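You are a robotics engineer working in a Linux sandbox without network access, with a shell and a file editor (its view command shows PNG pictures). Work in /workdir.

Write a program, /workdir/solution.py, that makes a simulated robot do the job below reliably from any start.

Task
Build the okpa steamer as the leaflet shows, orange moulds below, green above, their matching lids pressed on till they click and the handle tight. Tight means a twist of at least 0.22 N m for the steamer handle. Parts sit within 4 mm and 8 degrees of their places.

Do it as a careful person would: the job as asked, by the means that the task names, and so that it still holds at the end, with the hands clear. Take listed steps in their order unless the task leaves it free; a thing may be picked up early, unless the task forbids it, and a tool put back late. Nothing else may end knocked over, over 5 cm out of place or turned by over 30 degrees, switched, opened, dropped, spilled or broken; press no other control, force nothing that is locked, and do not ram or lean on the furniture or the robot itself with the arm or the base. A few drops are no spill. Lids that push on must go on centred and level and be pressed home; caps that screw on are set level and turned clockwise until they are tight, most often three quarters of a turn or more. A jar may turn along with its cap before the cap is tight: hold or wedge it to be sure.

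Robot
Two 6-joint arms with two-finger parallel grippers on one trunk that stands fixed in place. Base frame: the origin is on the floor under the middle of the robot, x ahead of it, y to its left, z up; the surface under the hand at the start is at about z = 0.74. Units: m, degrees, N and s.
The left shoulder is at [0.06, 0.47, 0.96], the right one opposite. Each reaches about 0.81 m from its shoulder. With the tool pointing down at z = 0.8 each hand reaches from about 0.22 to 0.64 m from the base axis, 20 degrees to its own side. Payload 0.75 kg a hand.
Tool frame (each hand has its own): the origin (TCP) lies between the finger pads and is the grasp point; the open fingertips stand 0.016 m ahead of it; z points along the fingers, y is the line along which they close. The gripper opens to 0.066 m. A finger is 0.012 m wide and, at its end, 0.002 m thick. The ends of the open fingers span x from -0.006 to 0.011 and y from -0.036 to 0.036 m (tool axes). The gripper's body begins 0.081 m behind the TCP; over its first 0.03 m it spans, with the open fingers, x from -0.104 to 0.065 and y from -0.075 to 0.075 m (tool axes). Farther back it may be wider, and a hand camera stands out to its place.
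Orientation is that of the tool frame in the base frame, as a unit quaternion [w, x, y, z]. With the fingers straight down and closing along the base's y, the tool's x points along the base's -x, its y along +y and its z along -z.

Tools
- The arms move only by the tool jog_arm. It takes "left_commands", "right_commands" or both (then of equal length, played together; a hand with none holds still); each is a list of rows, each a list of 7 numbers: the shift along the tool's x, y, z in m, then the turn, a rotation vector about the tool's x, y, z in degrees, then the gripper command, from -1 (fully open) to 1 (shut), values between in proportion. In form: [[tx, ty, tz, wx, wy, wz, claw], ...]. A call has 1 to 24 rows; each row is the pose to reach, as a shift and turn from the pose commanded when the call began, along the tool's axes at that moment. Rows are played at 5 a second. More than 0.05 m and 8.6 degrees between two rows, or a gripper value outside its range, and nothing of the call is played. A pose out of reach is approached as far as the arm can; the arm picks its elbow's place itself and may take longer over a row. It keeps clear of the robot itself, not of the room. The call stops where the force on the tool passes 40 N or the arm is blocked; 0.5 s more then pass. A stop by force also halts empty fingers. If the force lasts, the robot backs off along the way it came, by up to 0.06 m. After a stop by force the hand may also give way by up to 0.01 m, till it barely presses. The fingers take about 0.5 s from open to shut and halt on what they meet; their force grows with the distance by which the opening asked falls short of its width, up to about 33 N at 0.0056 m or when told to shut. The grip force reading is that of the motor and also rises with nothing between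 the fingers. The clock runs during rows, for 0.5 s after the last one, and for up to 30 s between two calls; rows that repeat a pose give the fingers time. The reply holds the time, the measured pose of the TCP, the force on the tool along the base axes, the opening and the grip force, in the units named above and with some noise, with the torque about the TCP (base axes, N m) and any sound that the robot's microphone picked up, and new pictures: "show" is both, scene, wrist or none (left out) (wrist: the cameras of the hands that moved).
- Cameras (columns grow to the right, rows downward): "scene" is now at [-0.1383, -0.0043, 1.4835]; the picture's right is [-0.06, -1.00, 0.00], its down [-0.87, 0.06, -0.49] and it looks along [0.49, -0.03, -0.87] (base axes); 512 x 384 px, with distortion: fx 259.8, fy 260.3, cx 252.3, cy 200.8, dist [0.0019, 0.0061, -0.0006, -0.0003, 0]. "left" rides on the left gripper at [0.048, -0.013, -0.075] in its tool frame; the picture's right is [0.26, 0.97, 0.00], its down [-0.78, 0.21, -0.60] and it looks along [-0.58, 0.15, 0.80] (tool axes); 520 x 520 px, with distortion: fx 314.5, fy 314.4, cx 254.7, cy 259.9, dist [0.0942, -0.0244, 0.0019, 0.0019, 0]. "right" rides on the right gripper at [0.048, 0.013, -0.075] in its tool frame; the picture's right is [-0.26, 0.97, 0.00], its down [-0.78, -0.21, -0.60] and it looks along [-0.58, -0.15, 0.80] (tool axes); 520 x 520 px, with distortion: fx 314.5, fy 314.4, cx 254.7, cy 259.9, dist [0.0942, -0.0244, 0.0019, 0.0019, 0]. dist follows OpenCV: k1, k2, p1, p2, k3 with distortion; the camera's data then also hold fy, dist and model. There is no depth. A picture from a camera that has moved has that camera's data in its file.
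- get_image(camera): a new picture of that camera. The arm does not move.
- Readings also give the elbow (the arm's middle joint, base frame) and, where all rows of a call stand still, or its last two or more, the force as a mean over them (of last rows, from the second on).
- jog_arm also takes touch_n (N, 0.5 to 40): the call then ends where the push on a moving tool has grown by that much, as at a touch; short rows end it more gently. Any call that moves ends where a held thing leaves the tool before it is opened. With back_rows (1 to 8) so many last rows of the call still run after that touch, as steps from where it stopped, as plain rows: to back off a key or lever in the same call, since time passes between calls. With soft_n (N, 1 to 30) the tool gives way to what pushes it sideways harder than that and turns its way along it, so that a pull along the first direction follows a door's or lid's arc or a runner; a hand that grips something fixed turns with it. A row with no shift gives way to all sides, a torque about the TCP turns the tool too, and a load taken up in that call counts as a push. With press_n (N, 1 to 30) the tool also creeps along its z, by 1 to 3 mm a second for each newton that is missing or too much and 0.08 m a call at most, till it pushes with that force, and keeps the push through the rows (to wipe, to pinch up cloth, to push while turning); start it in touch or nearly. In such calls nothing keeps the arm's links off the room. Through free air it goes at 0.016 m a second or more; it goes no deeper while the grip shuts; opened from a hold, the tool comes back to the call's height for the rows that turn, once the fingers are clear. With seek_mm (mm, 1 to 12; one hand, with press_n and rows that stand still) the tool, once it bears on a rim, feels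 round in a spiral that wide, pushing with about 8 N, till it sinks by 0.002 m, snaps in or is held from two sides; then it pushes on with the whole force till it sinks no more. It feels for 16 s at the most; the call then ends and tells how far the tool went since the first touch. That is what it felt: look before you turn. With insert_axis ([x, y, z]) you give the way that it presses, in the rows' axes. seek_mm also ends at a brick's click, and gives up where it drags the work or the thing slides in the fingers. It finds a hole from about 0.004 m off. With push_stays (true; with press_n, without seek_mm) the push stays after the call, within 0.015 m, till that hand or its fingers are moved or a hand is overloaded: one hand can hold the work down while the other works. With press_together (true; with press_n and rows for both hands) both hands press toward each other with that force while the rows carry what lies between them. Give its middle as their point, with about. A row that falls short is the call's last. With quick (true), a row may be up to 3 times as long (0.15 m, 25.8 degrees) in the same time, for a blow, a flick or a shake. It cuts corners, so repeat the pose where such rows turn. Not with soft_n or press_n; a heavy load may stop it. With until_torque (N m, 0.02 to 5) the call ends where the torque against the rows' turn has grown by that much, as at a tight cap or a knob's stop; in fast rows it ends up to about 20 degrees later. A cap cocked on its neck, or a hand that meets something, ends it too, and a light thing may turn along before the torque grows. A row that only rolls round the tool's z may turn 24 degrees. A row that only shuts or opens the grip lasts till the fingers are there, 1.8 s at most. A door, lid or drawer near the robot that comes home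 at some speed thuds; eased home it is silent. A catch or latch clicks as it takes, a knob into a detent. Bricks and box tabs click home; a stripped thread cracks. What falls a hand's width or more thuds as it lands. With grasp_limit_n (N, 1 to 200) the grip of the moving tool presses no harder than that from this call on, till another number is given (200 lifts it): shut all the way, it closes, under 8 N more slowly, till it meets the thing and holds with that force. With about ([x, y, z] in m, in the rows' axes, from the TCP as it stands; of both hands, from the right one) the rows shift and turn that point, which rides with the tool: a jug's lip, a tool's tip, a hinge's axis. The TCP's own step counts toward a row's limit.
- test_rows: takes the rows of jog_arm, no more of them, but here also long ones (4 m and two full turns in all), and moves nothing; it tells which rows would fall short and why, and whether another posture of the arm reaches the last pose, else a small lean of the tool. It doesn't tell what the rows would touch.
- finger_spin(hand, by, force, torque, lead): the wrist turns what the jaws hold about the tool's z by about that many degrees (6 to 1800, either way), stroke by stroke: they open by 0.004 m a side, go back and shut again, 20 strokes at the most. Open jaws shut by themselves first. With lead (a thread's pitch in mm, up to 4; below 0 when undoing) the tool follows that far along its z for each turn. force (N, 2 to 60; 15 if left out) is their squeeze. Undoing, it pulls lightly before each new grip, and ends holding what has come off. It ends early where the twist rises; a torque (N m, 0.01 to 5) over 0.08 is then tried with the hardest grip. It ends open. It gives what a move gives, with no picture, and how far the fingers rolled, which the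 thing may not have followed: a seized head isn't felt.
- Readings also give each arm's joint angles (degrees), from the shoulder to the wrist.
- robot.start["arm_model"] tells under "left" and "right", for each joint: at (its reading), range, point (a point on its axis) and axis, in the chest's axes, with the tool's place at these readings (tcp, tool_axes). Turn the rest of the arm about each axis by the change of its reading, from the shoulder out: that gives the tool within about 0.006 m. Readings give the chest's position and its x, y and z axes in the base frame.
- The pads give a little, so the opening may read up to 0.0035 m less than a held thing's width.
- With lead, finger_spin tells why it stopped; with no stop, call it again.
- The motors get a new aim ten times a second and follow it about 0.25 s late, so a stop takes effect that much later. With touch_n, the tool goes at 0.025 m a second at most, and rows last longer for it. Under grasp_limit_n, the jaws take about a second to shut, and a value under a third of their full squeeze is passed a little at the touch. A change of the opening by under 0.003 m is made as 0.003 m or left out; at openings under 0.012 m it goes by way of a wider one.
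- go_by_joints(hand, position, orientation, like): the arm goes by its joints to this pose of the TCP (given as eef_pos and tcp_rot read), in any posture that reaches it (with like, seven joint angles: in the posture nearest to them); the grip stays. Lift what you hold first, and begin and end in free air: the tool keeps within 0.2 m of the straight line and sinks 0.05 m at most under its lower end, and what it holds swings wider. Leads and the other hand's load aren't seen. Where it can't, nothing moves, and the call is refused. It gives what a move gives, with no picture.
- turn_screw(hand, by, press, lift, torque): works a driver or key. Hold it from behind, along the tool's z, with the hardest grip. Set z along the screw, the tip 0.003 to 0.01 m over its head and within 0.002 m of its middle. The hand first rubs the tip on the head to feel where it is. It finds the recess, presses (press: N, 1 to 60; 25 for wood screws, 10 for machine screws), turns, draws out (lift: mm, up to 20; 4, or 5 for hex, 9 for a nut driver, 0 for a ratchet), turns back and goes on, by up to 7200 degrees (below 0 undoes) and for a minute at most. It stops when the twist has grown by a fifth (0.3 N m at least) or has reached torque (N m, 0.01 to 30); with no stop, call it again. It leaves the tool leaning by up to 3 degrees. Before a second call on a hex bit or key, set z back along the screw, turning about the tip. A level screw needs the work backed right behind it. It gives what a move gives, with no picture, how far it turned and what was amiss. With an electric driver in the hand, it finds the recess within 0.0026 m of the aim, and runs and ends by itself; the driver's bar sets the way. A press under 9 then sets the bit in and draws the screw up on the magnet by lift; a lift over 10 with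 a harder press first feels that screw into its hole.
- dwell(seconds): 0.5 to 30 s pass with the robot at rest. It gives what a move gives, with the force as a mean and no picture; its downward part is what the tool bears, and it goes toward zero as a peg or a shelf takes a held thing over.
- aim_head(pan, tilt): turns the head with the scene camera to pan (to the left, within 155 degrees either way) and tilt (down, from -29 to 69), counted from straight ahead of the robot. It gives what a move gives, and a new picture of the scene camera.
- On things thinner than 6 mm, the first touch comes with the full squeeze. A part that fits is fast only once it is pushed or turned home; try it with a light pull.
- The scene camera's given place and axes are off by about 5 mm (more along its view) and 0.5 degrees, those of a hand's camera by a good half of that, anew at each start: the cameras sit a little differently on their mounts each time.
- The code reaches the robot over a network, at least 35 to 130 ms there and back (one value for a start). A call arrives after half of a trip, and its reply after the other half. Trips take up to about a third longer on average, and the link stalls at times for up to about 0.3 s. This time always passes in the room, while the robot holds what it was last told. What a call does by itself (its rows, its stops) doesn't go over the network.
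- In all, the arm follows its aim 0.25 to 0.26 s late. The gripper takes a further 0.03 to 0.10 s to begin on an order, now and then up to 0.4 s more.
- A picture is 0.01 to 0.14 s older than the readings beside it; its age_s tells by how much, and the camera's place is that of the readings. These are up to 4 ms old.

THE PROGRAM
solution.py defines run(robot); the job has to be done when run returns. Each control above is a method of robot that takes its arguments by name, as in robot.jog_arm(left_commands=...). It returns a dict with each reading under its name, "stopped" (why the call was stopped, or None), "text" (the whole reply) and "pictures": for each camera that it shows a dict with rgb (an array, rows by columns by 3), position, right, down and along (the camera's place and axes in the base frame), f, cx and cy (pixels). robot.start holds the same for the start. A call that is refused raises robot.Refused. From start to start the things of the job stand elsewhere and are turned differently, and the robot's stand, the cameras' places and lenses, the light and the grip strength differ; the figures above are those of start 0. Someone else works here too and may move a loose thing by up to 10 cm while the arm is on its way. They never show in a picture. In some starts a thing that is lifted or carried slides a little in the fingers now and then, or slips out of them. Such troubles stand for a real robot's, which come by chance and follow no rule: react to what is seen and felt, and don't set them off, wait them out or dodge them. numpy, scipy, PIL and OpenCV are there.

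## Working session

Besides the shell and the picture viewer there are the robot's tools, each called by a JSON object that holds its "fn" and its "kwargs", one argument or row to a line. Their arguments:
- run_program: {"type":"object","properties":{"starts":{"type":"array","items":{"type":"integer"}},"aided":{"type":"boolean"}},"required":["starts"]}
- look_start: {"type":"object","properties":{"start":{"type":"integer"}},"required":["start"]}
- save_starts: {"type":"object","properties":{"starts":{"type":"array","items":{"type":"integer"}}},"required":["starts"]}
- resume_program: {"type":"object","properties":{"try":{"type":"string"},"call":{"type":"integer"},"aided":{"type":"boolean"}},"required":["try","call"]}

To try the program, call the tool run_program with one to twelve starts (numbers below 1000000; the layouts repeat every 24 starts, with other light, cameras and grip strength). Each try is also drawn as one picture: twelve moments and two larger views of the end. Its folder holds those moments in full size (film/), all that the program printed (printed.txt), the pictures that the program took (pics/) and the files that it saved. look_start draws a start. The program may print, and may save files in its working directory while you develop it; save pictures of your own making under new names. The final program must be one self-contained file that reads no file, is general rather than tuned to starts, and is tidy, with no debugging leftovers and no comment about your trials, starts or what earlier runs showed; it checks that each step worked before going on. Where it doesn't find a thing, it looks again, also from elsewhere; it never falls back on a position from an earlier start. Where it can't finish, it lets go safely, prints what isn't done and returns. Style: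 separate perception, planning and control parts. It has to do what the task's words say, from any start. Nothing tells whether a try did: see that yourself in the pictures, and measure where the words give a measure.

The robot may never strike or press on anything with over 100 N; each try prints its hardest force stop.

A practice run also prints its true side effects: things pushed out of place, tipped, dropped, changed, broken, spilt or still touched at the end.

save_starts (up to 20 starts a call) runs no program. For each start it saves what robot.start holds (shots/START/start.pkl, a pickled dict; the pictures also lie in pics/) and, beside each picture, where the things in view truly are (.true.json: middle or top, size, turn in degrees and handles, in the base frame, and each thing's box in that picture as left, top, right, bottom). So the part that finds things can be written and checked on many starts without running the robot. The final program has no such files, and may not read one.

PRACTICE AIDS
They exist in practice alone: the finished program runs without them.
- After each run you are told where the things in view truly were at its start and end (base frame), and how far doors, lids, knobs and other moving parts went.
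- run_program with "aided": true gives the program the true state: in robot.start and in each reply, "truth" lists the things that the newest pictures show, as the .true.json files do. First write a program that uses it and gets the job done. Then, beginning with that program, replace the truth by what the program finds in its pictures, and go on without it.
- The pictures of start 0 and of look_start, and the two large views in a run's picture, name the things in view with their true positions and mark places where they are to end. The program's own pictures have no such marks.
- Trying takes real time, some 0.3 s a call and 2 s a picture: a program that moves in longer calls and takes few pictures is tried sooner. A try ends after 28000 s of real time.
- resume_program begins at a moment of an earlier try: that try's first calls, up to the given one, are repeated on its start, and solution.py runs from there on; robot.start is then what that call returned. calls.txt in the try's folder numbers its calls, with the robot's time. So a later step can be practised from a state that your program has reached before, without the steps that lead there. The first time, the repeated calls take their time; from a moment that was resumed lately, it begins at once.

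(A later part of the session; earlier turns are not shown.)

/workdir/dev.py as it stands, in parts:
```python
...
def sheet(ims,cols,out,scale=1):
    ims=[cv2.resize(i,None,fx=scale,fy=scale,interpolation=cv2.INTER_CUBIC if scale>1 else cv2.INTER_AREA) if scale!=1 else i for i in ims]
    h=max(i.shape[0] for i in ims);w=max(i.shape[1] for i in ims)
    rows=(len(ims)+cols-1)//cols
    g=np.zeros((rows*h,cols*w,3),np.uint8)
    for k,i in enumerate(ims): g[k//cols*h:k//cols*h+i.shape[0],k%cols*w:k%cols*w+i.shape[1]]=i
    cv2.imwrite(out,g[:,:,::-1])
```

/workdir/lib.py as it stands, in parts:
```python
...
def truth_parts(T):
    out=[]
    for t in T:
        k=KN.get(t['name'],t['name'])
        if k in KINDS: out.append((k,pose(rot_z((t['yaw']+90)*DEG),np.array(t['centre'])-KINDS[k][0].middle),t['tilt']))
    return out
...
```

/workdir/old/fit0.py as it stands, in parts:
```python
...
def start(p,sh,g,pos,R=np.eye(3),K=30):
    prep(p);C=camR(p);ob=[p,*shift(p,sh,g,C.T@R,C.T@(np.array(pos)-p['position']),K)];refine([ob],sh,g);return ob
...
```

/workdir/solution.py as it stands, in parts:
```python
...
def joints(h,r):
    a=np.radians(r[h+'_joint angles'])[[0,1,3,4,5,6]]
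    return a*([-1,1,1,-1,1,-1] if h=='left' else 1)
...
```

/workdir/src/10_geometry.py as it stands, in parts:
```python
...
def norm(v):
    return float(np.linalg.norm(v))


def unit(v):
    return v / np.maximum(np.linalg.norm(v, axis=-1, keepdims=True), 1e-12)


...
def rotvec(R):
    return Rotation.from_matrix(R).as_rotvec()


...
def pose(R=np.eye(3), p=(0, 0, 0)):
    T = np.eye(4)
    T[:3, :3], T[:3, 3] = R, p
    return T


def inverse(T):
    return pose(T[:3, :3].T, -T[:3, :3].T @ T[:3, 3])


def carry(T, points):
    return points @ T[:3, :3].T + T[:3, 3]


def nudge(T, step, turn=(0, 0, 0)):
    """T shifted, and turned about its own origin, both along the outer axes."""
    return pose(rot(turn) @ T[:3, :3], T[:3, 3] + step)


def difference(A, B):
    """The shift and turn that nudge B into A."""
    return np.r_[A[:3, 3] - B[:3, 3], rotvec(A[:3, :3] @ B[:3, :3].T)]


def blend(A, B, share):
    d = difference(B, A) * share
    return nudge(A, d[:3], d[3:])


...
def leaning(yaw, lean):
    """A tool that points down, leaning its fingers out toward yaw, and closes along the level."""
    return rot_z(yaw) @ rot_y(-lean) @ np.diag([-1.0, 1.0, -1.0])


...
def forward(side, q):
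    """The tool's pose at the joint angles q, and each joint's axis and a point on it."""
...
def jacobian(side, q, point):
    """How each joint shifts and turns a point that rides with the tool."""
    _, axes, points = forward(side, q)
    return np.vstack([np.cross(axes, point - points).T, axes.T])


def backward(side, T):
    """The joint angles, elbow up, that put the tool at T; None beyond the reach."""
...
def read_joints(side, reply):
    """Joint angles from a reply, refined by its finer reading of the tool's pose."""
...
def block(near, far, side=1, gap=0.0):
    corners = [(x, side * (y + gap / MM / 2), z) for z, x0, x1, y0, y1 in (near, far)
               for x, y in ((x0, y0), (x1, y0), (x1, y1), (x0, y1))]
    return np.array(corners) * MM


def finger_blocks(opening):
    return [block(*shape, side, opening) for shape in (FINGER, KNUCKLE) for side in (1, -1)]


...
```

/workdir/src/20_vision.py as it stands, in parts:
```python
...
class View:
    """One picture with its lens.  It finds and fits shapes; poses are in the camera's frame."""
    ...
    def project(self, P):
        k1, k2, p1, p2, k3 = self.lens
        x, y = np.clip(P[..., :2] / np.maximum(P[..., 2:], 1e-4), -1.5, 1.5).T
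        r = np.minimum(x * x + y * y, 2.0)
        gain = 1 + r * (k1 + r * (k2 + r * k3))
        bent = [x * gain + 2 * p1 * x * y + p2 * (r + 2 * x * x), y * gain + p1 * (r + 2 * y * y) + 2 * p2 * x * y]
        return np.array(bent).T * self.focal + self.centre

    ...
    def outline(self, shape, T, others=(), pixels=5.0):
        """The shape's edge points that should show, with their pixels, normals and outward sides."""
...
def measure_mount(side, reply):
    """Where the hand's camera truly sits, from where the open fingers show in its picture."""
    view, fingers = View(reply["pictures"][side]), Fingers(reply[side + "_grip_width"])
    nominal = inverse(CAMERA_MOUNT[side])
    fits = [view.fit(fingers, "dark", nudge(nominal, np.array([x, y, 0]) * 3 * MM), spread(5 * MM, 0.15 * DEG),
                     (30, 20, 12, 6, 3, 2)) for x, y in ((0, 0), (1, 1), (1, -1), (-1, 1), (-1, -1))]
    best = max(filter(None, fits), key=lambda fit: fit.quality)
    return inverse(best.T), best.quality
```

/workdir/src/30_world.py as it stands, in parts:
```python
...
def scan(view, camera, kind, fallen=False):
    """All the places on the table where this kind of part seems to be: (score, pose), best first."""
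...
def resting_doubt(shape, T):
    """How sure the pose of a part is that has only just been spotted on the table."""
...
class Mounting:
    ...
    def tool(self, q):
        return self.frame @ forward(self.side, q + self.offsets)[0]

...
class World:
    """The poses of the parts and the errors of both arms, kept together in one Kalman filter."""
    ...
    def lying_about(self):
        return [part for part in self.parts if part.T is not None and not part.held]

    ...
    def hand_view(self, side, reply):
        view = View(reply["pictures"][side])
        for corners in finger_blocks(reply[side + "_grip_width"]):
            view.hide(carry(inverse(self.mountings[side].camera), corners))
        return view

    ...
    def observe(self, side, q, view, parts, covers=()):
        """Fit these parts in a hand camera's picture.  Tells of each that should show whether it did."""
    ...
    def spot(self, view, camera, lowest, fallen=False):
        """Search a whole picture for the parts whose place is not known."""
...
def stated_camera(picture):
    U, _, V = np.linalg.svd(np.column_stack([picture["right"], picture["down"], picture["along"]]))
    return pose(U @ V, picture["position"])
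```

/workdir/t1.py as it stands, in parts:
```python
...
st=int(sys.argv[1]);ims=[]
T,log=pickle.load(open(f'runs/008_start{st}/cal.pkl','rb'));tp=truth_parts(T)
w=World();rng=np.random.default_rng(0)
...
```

View /workdir/tmp/a.png

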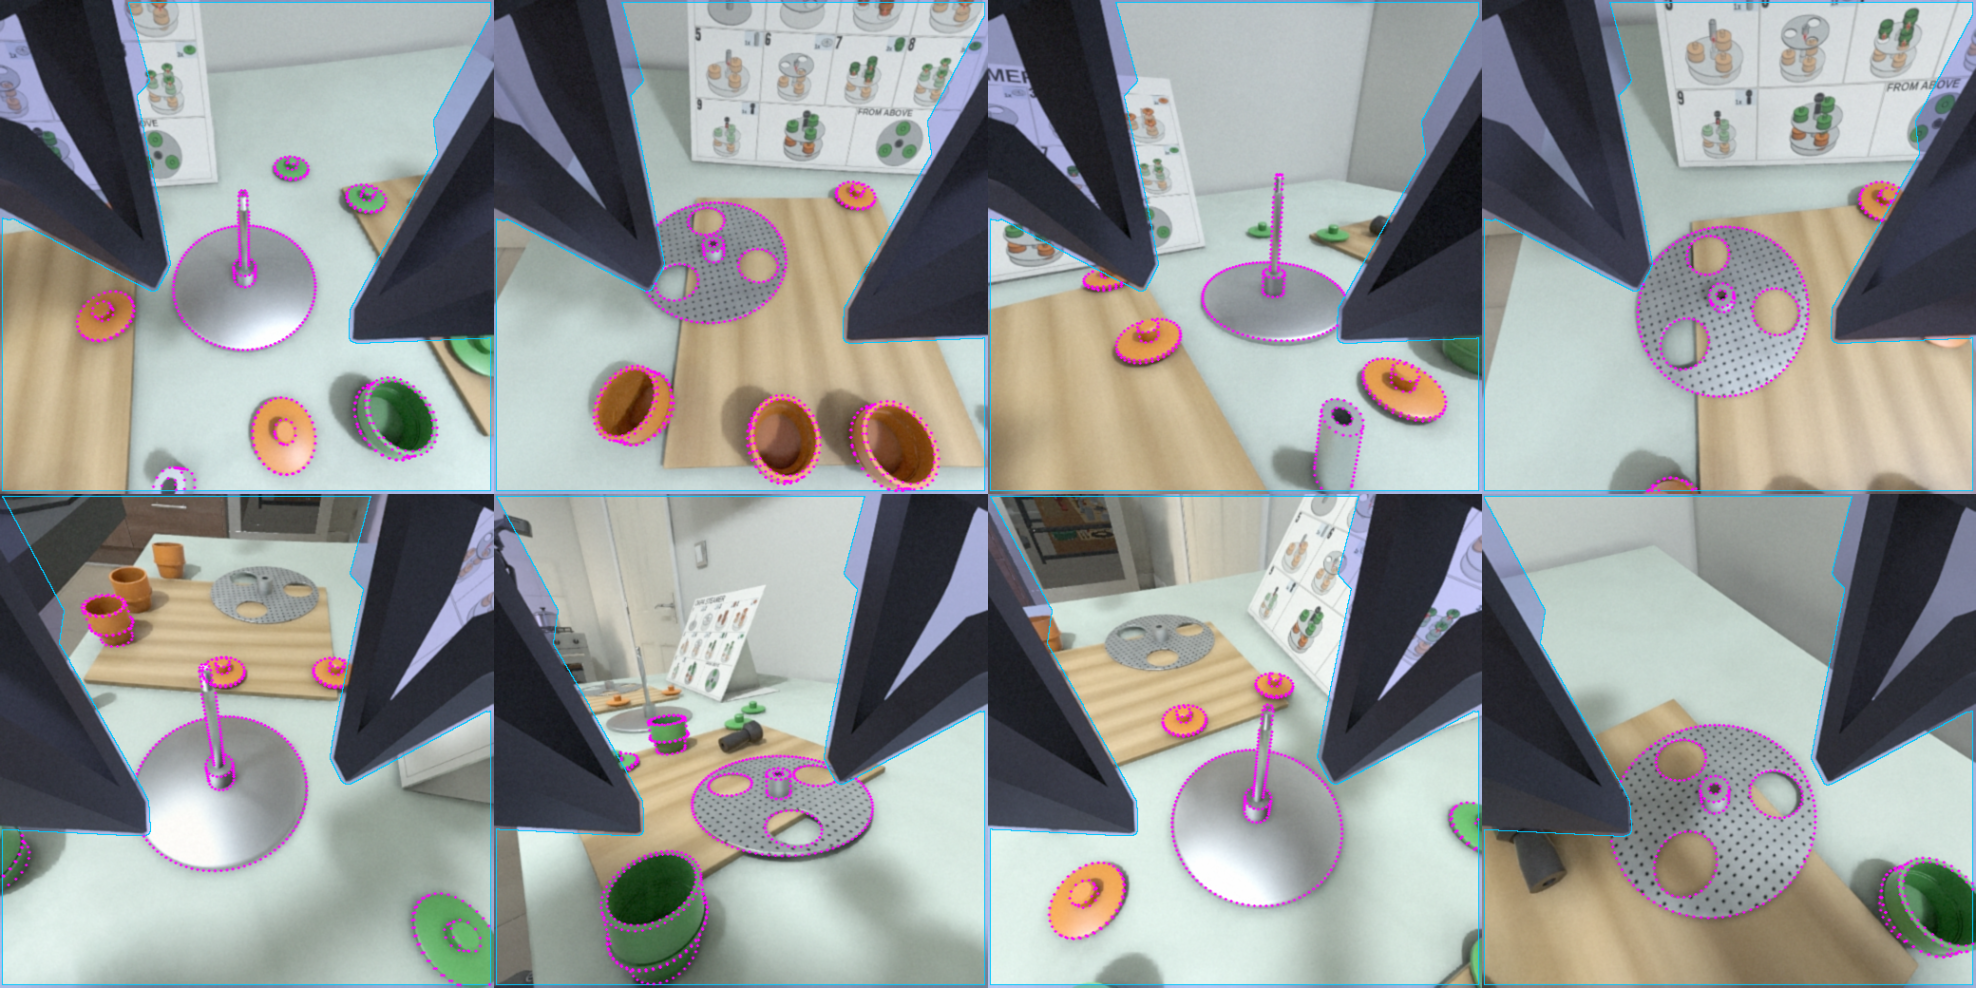

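```bash
cd /workdir && cat > t2.py <<'E'
from lib import *
out=[]
for st in (24,30,40):
    T,log=pickle.load(open(f'runs/008_start{st}/cal.pkl','rb'));tp=truth_parts(T)
    w=World()
    for k,Tp,_ in tp:
        part=[p for p in w.parts if p.kind==k and p.T is None][0];part.true=Tp
        w.put(part,Tp,resting_doubt(part.shape,Tp))
    p=log[0][3]['pictures']['scene'];sc,Th=scan(View(p),stated_camera(p),'handle')[0]
    hd=[p for p in w.parts if p.kind=='handle'][0];w.put(hd,Th,resting_doubt(HANDLE,Th))
    R=[(h,r) for h,tag,qc,r in log[1:] if tag=='pose' and h=='right'];h='right'
    w.mountings[h].camera,_=measure_mount(h,R[0][1]);w.GOOD_FIT=.45
    V=[(w.hand_view(h,r),read_joints(h,r)) for h,r in R]
    for v,q in V: w.observe(h,q,v,w.lying_about())
    m=w.mountings[h];print(st,hd.middle,hd.T[:3,2])
    for v,q in V:
        cam=m.tool(q)@m.camera;out.append((st,v,cam,hd.T,[(p,inverse(cam)@p.T) for p in w.lying_about()]))
pickle.dump([(st,v.rgb.astype(np.float16),v.free,v.focal,v.centre,v.lens,cam,T,[(p.kind,t) for p,t in ps]) for st,v,cam,T,ps in out],open('tmp/hv.pkl','wb'))
ims=[]
for st,v,cam,T,_ in out:
    Tc=inverse(cam)@T;c=carry(Tc,HANDLE.middle);u=v.project(c)
    X,uu,n,o,share=v.outline(HANDLE,Tc)
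    if share<.7 or norm(c)>.33: continue
    r=.055*314/c[2];k=150/r
    M=np.array([[k,0,150-k*u[0]],[0,k,150-k*u[1]]]);im=cv2.warpAffine((255*np.clip(v.rgb/160,0,1)**.6).astype(np.uint8),M,(300,300),flags=cv2.INTER_CUBIC)
    for a in uu@M[:,:2].T+M[:,2]: cv2.circle(im,(int(a[0]),int(a[1])),1,(255,0,255),-1)
    ims.append((norm(c),im))
ims.sort(key=lambda a:a[0]);sheet([i for _,i in ims[:18]],6,'tmp/a.png')
E
python t2.py
```

```text
24 [ 0.31 -0.19  0.77] [-0.26 -0.93  0.27]
30 [ 0.51 -0.3   0.77] [ 0.99 -0.02  0.15]
40 [ 0.49 -0.21  0.77] [-0.03 -0.99  0.17]
```

View /workdir/tmp/a.png

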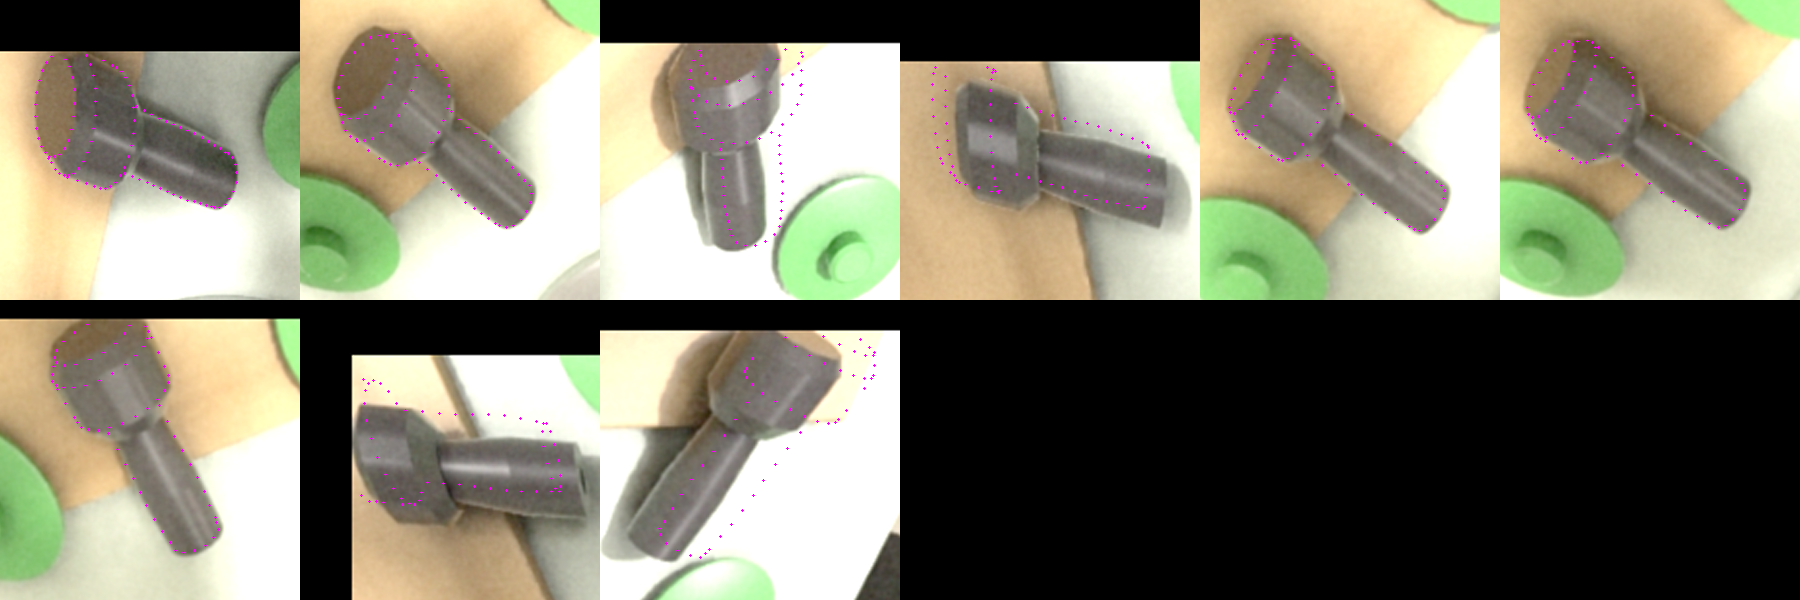

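```bash
cd /workdir && cat > src/40_planning.py <<'E'

# ======================================================================================================
# Planning
# ======================================================================================================

HAND_BLOCKS = [block((-77, -19, 19, -78, 78), (-102, -19, 19, -78, 78)),  # the fingers' rail
               block((-100, -32, 32, -42, 42), (-230, -36, 36, -46, 46)),  # motor and wrist
               block((-88, -105, -20, -23, 23), (-135, -105, -20, -23, 23))]  # the block on its back
CAMERA_BLOCK = ((-67, 30, 66, 0, 26), (-100, 20, 66, 0, 26))
FACES = np.array([[0, 1, 2], [4, 5, 6], [0, 1, 4], [1, 2, 5], [2, 3, 6], [3, 0, 7]])
PAD = np.array([0.0035, 0.0, 0.010])


def surface_points(shape, spacing=0.008):
    points = []
    for a, b in zip(shape.outline[:-1], shape.outline[1:]):
        for r, h in np.linspace(a, b, int(norm(b - a) / spacing) + 1, endpoint=False):
            angles = np.linspace(0, 2 * np.pi, int(2 * np.pi * r / max(spacing, r / 6)) + 4, endpoint=False)
            points.append(np.column_stack([r * np.cos(angles), r * np.sin(angles), h + 0 * angles]))
    points = np.vstack(points)
    return points[np.unique(np.round(points / (0.5 * spacing)), axis=0, return_index=True)[1]]


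SURFACES = {shape: surface_points(shape) for shape, _, _ in KINDS.values()}


class Room:
    """Tells how near a hand, and what it holds, comes to the table and to the parts."""

    def __init__(self, world, side, opening, without=(), load=None):
        self.points = np.vstack([carry(part.T, SURFACES[part.shape]) for part in world.lying_about()
                                 if part not in without] + [np.zeros((1, 3))])
        blocks = np.array(finger_blocks(opening) + HAND_BLOCKS + [block(*CAMERA_BLOCK, 1 if side == "right" else -1)])
        a, b, c = blocks[:, FACES].transpose(2, 0, 1, 3)
        normals = unit(np.cross(b - a, c - a))
        normals *= np.sign((normals * (a - blocks.mean(axis=1, keepdims=True))).sum(axis=2, keepdims=True))
        self.normals, self.levels = normals.reshape(-1, 3), (normals * a).sum(axis=2).ravel()
        self.corners, self.load = blocks.reshape(-1, 3), load

    def clearance(self, T, floor=TABLE + BOARD):
        nearest = min(carry(T, self.corners)[:, 2].min() - floor, 0.05)
        local = carry(inverse(T), self.points)
        close = local[(np.abs(local - [-0.02, 0, -0.105]) < [0.125, 0.115, 0.16]).all(axis=1)]
        if len(close):
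            outside = (close @ self.normals.T - self.levels).reshape(len(close), -1, len(FACES))
            nearest = min(nearest, outside.max(axis=2).min())
        if self.load:
            shape, grip = self.load
            x, y, z = (carry(inverse(grip), local) - shape.middle).T
            outside = np.maximum(np.hypot(x, y) - shape.radius, np.abs(z) - shape.height / 2)
            nearest = min(nearest, outside.min(), carry(T @ grip, SURFACES[shape])[:, 2].min() - floor)
        return nearest


def backed(T, distance):
    return T @ pose(p=-UP * distance)


def raised(T, height):
    return nudge(T, UP * height)


def joint_path(start, end, share=1.0):
    """Steps in joint space that suit the arm's speed and the limits on a row."""
    turn = np.abs(end - start)
    count = int(max(turn.max() / (4.6 * DEG), turn[:3].sum() / (3.6 * DEG), turn.sum() / (9 * DEG)) / share) + 1
    return list(np.linspace(start, end, count + 1)[1:])


def straight_path(mounting, start, end, step):
    d = difference(end, start)
    count = int(max(norm(d[:3]) / step, norm(d[3:]) / (300 * DEG * step), 0)) + 1
    path = [mounting.joints(blend(start, end, (k + 1) / count)) for k in range(count)]
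    return None if any(q is None for q in path) else path


def route(mounting, room, start, end):
    """The lowest way between two postures that keeps clear of everything, else the clearest one."""
    ends = [mounting.tool(q) for q in (start, end)]
    slack = [room.clearance(T) - 3 * MM for T in ends]

    def over(q, T, height):
        inward = unit((SHOULDER[mounting.side] - T[:3, 3]) * [1, 1, 0])
        lifted = (mounting.joints(nudge(T, UP * max(height - T[2, 3], 0) + inward * pull))
                  for pull in (0, 0.02, 0.05, 0.1))
        return next((found for found in lifted if found is not None), q)

    def shortfall(q):
        T = mounting.tool(q)
        wanted = min(0.022, *(s + 0.15 * norm((T - end)[:3, 3]) for s, end in zip(slack, ends)))
        return wanted - room.clearance(T)

    options = []
    for height in TABLE + np.array([0, 0.09, 0.12, 0.15, 0.18, 0.21, 0.24, 0.28, 0.33]):
        stops = [start, over(start, ends[0], height), over(end, ends[1], height), end]
        legs = [(a, b) for a, b in zip(stops, stops[1:]) if np.abs(a - b).max() > 1e-6] or [(start, end)]
        worst = max(shortfall(q) for a, b in legs for q in joint_path(a, b, 0.5))
        options.append((worst, [joint_path(a, b) for a, b in legs]))
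        if worst <= 0:
            break
    return min(options, key=lambda option: option[0])[1]


def strain(q):
    """How awkward a posture is: stretched out, with a straight wrist, or twisted."""
    if q is None:
        return np.inf
    q = q / DEG
    return ((max(60 - q[2], 0) / 20) ** 2 + (max(22 - q[4], 0) / 10) ** 2
            + (q[3] / 90) ** 2 + (q[5] / 150) ** 2 + (max(q[2] - 145, 0) / 8) ** 2)


def viewpoint(mounting, room, point, distance, yaw, lean):
    """A posture from which the hand's camera sees the point just below the fingertips."""
    sight = mounting.camera[:3, :3] @ unit(np.array([0, -0.3, 1]))
    options = []
    for turn in np.arange(-60, 61, 15) * DEG:
        for tip in np.arange(-30, 46, 10) * DEG:
            R = leaning(yaw + turn, lean + tip)
            T = pose(R, point - R @ (mounting.camera[:3, 3] + sight * distance))
            q = mounting.joints(T)
            options.append((0.3 * strain(q) + (turn / 0.5) ** 2 + (tip / 0.35) ** 2, T, q))
    for cost, T, q in sorted(options, key=lambda option: option[0]):
        if q is not None and room.clearance(T) > 0.03:
            return q
    return None


def bearing(side, point):
    """The yaw from an arm's shoulder to a point."""
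    x, y, _ = point - SHOULDER[side]
    return np.arctan2(y, x)

E
cat > src/60_control.py <<'E'

# ======================================================================================================
# Control
# ======================================================================================================

class Setback(Exception):
    """A step did not work out, and has to be looked at and tried again."""


class Servo:
    """How far the soft joints rest from their aims: sag and friction, learnt as the arm moves."""

    STIFFNESS = np.array([43, 265, 227, 10, 37, 10.4])

    def __init__(self, side):
        self.side = side
        self.learnt = np.zeros((6, 2))
        self.doubt = np.tile(np.diag([(0.2 * DEG) ** 2, 0.2 ** 2]), (6, 1, 1))

    def friction(self, q):
        moment = np.sin(q[1] + UPPER_BEND) + np.sin(q[1] + q[2])
        return np.array([0.3, 0.1 + 0.43 * max(moment, 0.2), 0.5, 0.17, 0.2, 0.3]) * DEG

    def give(self, q, wrench):
        """How far the joints give way under a force and torque on the pads."""
        return jacobian(self.side, q, carry(forward(self.side, q)[0], PAD)).T @ wrench / self.STIFFNESS

    def sag(self, q):
        T, axes, _ = forward(self.side, q)
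        upper, fore = np.sin(q[1] + UPPER_BEND), np.sin(q[1] + q[2])
        hand = np.cross(T[:3, 2], -UP) @ axes[3:5].T * [1.7, 0.5]
        return np.array([0, 0.9 * (upper + fore), 0.42 * fore, *hand, 0]) * DEG + self.learnt[:, 0]

    def aim(self, q, heading, wrench):
        """The aim at which the joints, moving the way of heading, come to q while the pads exert the wrench."""
        return q - self.sag(q) + heading * self.friction(q) * (1 + self.learnt[:, 1]) + self.give(q, wrench)

    def learn(self, wanted, reached, heading, moved):
        for j in range(6):
            self.doubt[j] += np.diag([min(0.02 * DEG + 0.01 * np.abs(moved).max(), 0.15 * DEG), 0.02]) ** 2
            if abs(moved[j]) > 0.08 * DEG or (wanted[j] - reached[j]) * heading[j] > 0.06 * DEG:
                h = np.array([1, -heading[j] * self.friction(wanted)[j]])
                gain = self.doubt[j] @ h / (h @ self.doubt[j] @ h + (0.05 * DEG) ** 2)
                self.learnt[j] += gain * np.clip(reached[j] - wanted[j], -0.6 * DEG, 0.6 * DEG)
                self.doubt[j] -= np.outer(gain, h @ self.doubt[j])
        self.learnt = np.clip(self.learnt, [-1.2 * DEG, -0.6], [1.2 * DEG, 0.6])


class Arm:
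    """One arm with its gripper and its camera."""

    STILL = np.array([0.04, 0.08, 0.06, 0.12, 0.1, 0.2]) * DEG

    def __init__(self, robot, world, side):
        self.robot, self.world, self.side = robot, world, side
        self.mounting, self.servo = world.mountings[side], Servo(side)
        self.heading, self.opening = np.zeros(6), FULL_OPENING
        self.part = self.grip = self.aimed = None
        self.weight = 0.0
        self.note(robot.start)
        self.wanted = self.q

    def note(self, reply):
        self.reply, self.q = reply, read_joints(self.side, reply)
        self.width = reply[self.side + "_grip_width"]

    @property
    def tool(self):
        return self.mounting.tool(self.q)

    def room(self, without=()):
        load = (self.part.shape, self.grip) if self.part else None
        return Room(self.world, self.side, max(self.width, self.opening), without, load)

    def swing(self, q):
        """Let the robot take the arm to a posture by itself; after that its aim is known exactly."""
        self.aimed = q - self.servo.sag(q)
        T = forward(self.side, self.aimed)[0]
        x, y, z, w = Rotation.from_matrix(T[:3, :3]).as_quat()
        self.note(self.robot.go_by_joints(hand=self.side, position=T[:3, 3].tolist(), orientation=[w, x, y, z]))
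        self.wanted, self.heading = self.q, np.zeros(6)

    def send(self, aims, look=False, **options):
        """Play aims as rows.  Tells whether all of them were played."""
        claw = float(np.clip(1 - 2 * self.opening / FULL_OPENING, -1, 1))
        steps, before = [], self.aimed
        for aim in aims:
            d = difference(forward(self.side, aim)[0], forward(self.side, before)[0])
            count = int(max(norm(d[:3]) / 0.045, norm(d[3:]) / (8 * DEG))) + 1
            steps += list(np.linspace(before, aim, count + 1)[1:])
            before = aim
        self.heard = ""
        while steps:
            batch, steps = steps[:24], steps[24:]
            back = inverse(forward(self.side, self.aimed)[0])
            moves = [back @ forward(self.side, aim)[0] for aim in batch]
            rows = [[*T[:3, 3].tolist(), *(rotvec(T[:3, :3]) / DEG).tolist(), claw] for T in moves]
            self.note(self.robot.jog_arm(**{self.side + "_commands": rows}, **options,
                                         show="wrist" if look and not steps else "none"))
            self.aimed = batch[-1]
            self.heard += self.reply["text"]
            if self.reply["stopped"]:
                self.aimed, self.wanted = self.q - self.servo.sag(self.q), self.q
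                return False
        return True

    def follow(self, legs, look=False, push=None, free=True, rest=0, **options):
        """Move along legs of joint angles, ahead of sag and friction, building up a push on the way."""
        aims, before, started = [], self.q, self.q
        bear = np.r_[UP * self.weight, 0, 0, 0]
        for leg in legs:
            moving = np.abs(leg[-1] - before) > self.STILL
            moving |= np.abs(np.array(leg) - before).max(axis=0) > 3 * self.STILL
            held = aims[-1] if aims else self.aimed
            for k, q in enumerate(leg):
                step = q - before
                turns = moving & (np.abs(step) > 0.01 * DEG) & (np.sign(step) != self.heading)
                self.heading = np.where(turns, np.sign(step), self.heading)
                if k == 0 and turns[:3].any() and len(leg) > 1:
                    aims.append(np.where(turns, self.servo.aim(before, 0.8 * self.heading, bear), held))
                aims.append(np.where(moving, self.servo.aim(q, self.heading, bear), held))
                before = q
        if push is not None:
            aims += [aims[-1] + self.servo.give(before, push) * share for share in np.linspace(0.2, 1, 5)]
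        self.wanted = before
        played = self.send(aims + aims[-1:] * rest, look, **options)
        if played and free:
            self.servo.learn(np.where(moving, before, self.q), self.q, self.heading, (self.q - started) * moving)
        return played

    def travel(self, q, look=False, without=()):
        if not self.follow(route(self.mounting, self.room(without), self.q, q), look, rest=1):
            raise Setback("the arm was stopped on its way")

    def line(self, T, step=0.008, **how):
        path = straight_path(self.mounting, self.tool, T, step)
        if path is None:
            raise Setback("the hand cannot go straight to where it should")
        return self.follow([path], **how)

    def settle(self, T, across=0.6 * MM, upright=1.5 * MM, tries=4):
        """Correct the joints till the tool stands at T."""
        for _ in range(tries):
            d = difference(T, self.tool)
            if norm(d[:2]) < across and abs(d[2]) < upright and norm(d[3:]) < 0.5 * DEG:
                return
            self.line(T, 0.003, rest=1)

    def set_opening(self, opening, look=False, **options):
        self.opening = opening
        self.send([self.aimed] * 2, look, **options)

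    def view(self):
        """The picture of the last reply, or a new one."""
        if self.side not in self.reply.get("pictures", {}):
            self.send([self.aimed], look=True)
        if self.side not in self.reply.get("pictures", {}):
            self.reply["pictures"] = self.robot.get_image(camera=self.side)["pictures"]
        return self.world.hand_view(self.side, self.reply)

E
cat > devwrap.py <<'E'

# ---- development only: log every call ----
import pickle as _pk, time as _tm, traceback as _tb
class _Log:
    def __init__(s, robot):
        s._r=robot; s.Refused=robot.Refused; s.start=robot.start; s.log=[('start',{},s._slim(robot.start))]; s.notes=[]
    def _slim(s,r):
        if not isinstance(r,dict): return r
        r=dict(r)
        if r.get('pictures'): r['pictures']={k:{a:b for a,b in p.items() if a!='rgb'} for k,p in r['pictures'].items()}
        return r
    def __getattr__(s,name):
        f=getattr(s._r,name)
        def call(**kw):
            try: r=f(**kw)
            except s.Refused as e:
                s.log.append((name,kw,'refused: '+str(e))); raise
            s.log.append((name,kw,s._slim(r))); return r
        return call
_L=None
def note(*a): _L.notes.append((len(_L.log)-1,)+a)
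def say(*a): print('#%d'%(len(_L.log)-1),*a)
_main=globals().get('experiment') or run
def run(robot):
    global _L
    np.set_printoptions(precision=2,suppress=True,linewidth=200)
    _L=_Log(robot);t=_tm.time();c=_tm.process_time()
    try: _main(_L)
    except Exception: print(_tb.format_exc()[-1500:])
    finally:
        _pk.dump((_L.log,_L.notes),open('log.pkl','wb'));print('calls',len(_L.log),'real %.0f cpu %.0f'%(_tm.time()-t,_tm.process_time()-c))
E
cat > build.py <<'E'
"""python build.py final | dev [experiment.py]"""
import sys,glob
s=''.join(open(f).read() for f in sorted(glob.glob('/workdir/src/[0-9]*.py'))).rstrip()+'\n'
if sys.argv[1]=='dev':
    for f in sys.argv[2:]: s+='\n'+open(f).read()
    s+=open('/workdir/devwrap.py').read()
compile(s,'solution.py','exec');open('/workdir/solution.py','w').write(s);print(len(s.splitlines()),'lines')
E
mkdir -p exp; cat > exp/e1.py <<'E'
def home(side):
    sg=1 if side=='left' else -1
    return backward(side,pose(leaning(-10*sg*DEG,10*DEG),(0.30,0.46*sg,1.02)))
def experiment(robot):
    w=World();arms={s:Arm(robot,w,s) for s in SIDES}
    for s in SIDES: w.mountings[s].camera,_=measure_mount(s,robot.start)
    for s in SIDES: arms[s].swing(home(s))
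    p=robot.aim_head(pan=0,tilt=52)['pictures']['scene'];v=View(p);cam=stated_camera(p)
    w.spot(v,cam,.5)
    for s in SIDES:
        a=arms[s];sg=1 if s=='left' else -1
        tier=max([p for p in w.parts if p.kind=='tier'],key=lambda p:p.T[1,3]*sg)
        big=[w.foot]+w.parts[1:3]
        views=[(tier.middle,.33,-35,0),(np.array([.33,.55*sg,.75]),.34,0,-15),(np.array([.31,.30*sg,.75]),.34,0,-15),(np.array([.33,.06*sg,.75]),.34,0,-10),
          (w.foot.middle-.04*UP,.33,-35,10),(np.array([.62,.12*sg,.75]),.32,0,5),(w.foot.middle-.04*UP,.28,35,15),(tier.middle,.25,40,15)]
        for pt,d,dy,ln in views:
            q=viewpoint(a.mounting,a.room(),pt,d,bearing(s,pt)-sg*dy*DEG,ln*DEG)
            if q is None: say('no view',pt);continue
            a.travel(q,True);sh=w.observe(s,a.q,a.view(),big);note('view',s,a.wanted,a.heading.copy())
            if not all(sh.values()): say(s,[(p.kind,b) for p,b in sh.items()])
        hd=[p for p in w.parts if p.kind=='handle'][0]
        if s=='right' and hd.T is not None:
            for dy,ln,d in((-60,0,.17),(0,-25,.16),(60,0,.17),(0,35,.17)):
                q=viewpoint(a.mounting,a.room(),hd.middle,d,bearing(s,hd.middle)+dy*DEG,ln*DEG)
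                if q is not None: a.travel(q,True);w.observe(s,a.q,a.view(),big);note('handle',s,a.wanted,a.heading.copy())
        a.travel(home(s));say(s,a.servo.learnt[:,0]/DEG,a.servo.learnt[:,1])
E
python build.py dev exp/e1.py && cat >> lib.py <<'E'
import os
def loadrun(d):
    d=glob.glob(f'/workdir/runs/{d}*')[0] if not os.path.isdir(d) else d
    log,notes=pickle.load(open(d+'/log.pkl','rb'));k=0;out=[]
    for name,kw,r in log:
        if isinstance(r,dict):
            for c,p in (r.get('pictures') or {}).items():
                p['file']=f'{d}/pics/{k:03d}_{c}.png'
        out.append((name,kw,r));k+=1
    return out,notes
def full(r):
    for p in (r.get('pictures') or {}).values():
        if 'rgb' not in p: p['rgb']=cv2.imread(p['file'])[:,:,::-1].copy()
    return r
class Fake:
    """kinematic stand-in: old pictures, perfect joints"""
    class Refused(Exception): pass
    def __init__(s,start,scene):
        s.start=start;s.scene=scene;s.T={h:forward(h,read_joints(h,start))[0] for h in SIDES};s.n=0
    def rep(s,pics={}):
        r=dict(s.start);r['pictures']=pics
        for h in SIDES:
            q=backward(h,s.T[h]);q=q+Servo(h).sag(q);T=forward(h,q)[0];x,y,z,w=Rotation.from_matrix(T[:3,:3]).as_quat()
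            r[h+'_eef_pos']=T[:3,3];r[h+'_tcp_rot']=[w,x,y,z];q=q/DEG*([-1,1,1,-1,1,-1] if h=='left' else 1);r[h+'_joint angles']=np.insert(q,2,0)
        return r
    def go_by_joints(s,hand,position,orientation):
        w,x,y,z=orientation;s.T[hand]=pose(Rotation.from_quat([x,y,z,w]).as_matrix(),position);return s.rep()
    def aim_head(s,**k): return s.rep({'scene':s.scene})
    def jog_arm(s,show='none',**k):
        for h in SIDES:
            if h+'_commands' in k:
                r=np.array(k[h+'_commands'][-1]);s.T[h]=s.T[h]@pose(rot(r[3:6]*DEG),r[:3]);s.n+=len(k[h+'_commands'])
        return s.rep(s.start['pictures'] if show!='none' else {})
E
cat > t1.py <<'E'
from lib import *
exec(open('exp/e1.py').read())
T,log=pickle.load(open(f'runs/008_start30/cal.pkl','rb'))
f=Fake(pickle.load(open('shots/6/start.pkl','rb')),log[0][3]['pictures']['scene'])
World.observe=lambda *a:{}
say=print
def note(k,s,q,h): print(k,s,q/DEG,forward(s,q)[0][:3,3],f.n)
t=time.time();experiment(f);print(time.time()-t)
E
python t1.py
```

```text
1086 lines
view left [-21.62  10.1   89.72  -0.    80.18 -41.89] [0.44 0.32 0.99] 29
view left [ 13.51  -3.35 105.63  -0.78  92.7   -2.93] [0.34 0.53 1.01] 50
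view left [-37.04   0.44 101.16  -0.73  93.38  -2.77] [0.3  0.28 1.01] 69
view left [-58.62  30.94  56.06  -0.35 102.99  -2.04] [0.3  0.07 1.01] 97
view left [-66.36  27.63  67.76  16.13  72.3  -53.95] [0.32 0.   0.98] 113
view left [-33.84  28.76  69.84   0.52  66.41  -1.98] [0.51 0.17 0.96] 128
view left [-42.52  33.25  63.02 -10.67  72.96  45.34] [0.44 0.07 0.95] 141
view left [ -2.38   6.19 114.84 -15.36  50.69  61.25] [0.44 0.41 0.9 ] 177
left [ 0.12 -0.17  0.2   0.08  0.09 -0.08] [-0.6  -0.6  -0.6  -0.39 -0.48 -0.6 ]
view right [ 12.8    1.07 101.48   0.    77.45  43.31] [ 0.41 -0.39  0.99] 214
view right [-13.19  -3.87 106.27   0.86  92.58   3.24] [ 0.33 -0.53  1.01] 227
view right [ 37.34  -0.07 101.83   0.81  93.22   3.06] [ 0.3  -0.28  1.01] 246
view right [ 58.83  30.18  57.43   0.39 102.38   2.24] [ 0.3  -0.07  1.  ] 274
view right [59.04 31.75 55.41 -7.16 85.86 45.83] [ 0.36 -0.03  1.  ] 285
view right [34.04 28.3  70.93 -0.58 65.78  2.21] [ 0.51 -0.17  0.95] 300
view right [ 39.56  26.14  75.26  11.13  68.02 -46.96] [ 0.44 -0.11  0.95] 313
view right [-10.04  -2.07 125.59  16.27  48.81 -64.46] [ 0.39 -0.49  0.9 ] 351
handle right [22.22 31.89 85.35  0.   62.76 61.44] [ 0.5  -0.29  0.85] 383
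handle right [21.13 46.1  62.52  0.09 86.38  0.34] [ 0.52 -0.29  0.84] 399
handle right [ 19.83  30.62  87.61   0.    61.77 -60.95] [ 0.5  -0.31  0.85] 416
handle right [ 21.48  15.97 120.6   -0.93  18.43   1.52] [ 0.46 -0.31  0.83] 436
right [-0.09 -0.17  0.2   0.06  0.07 -0.09] [-0.6  -0.6  -0.6  -0.53 -0.6  -0.6 ]
4.930668115615845
```

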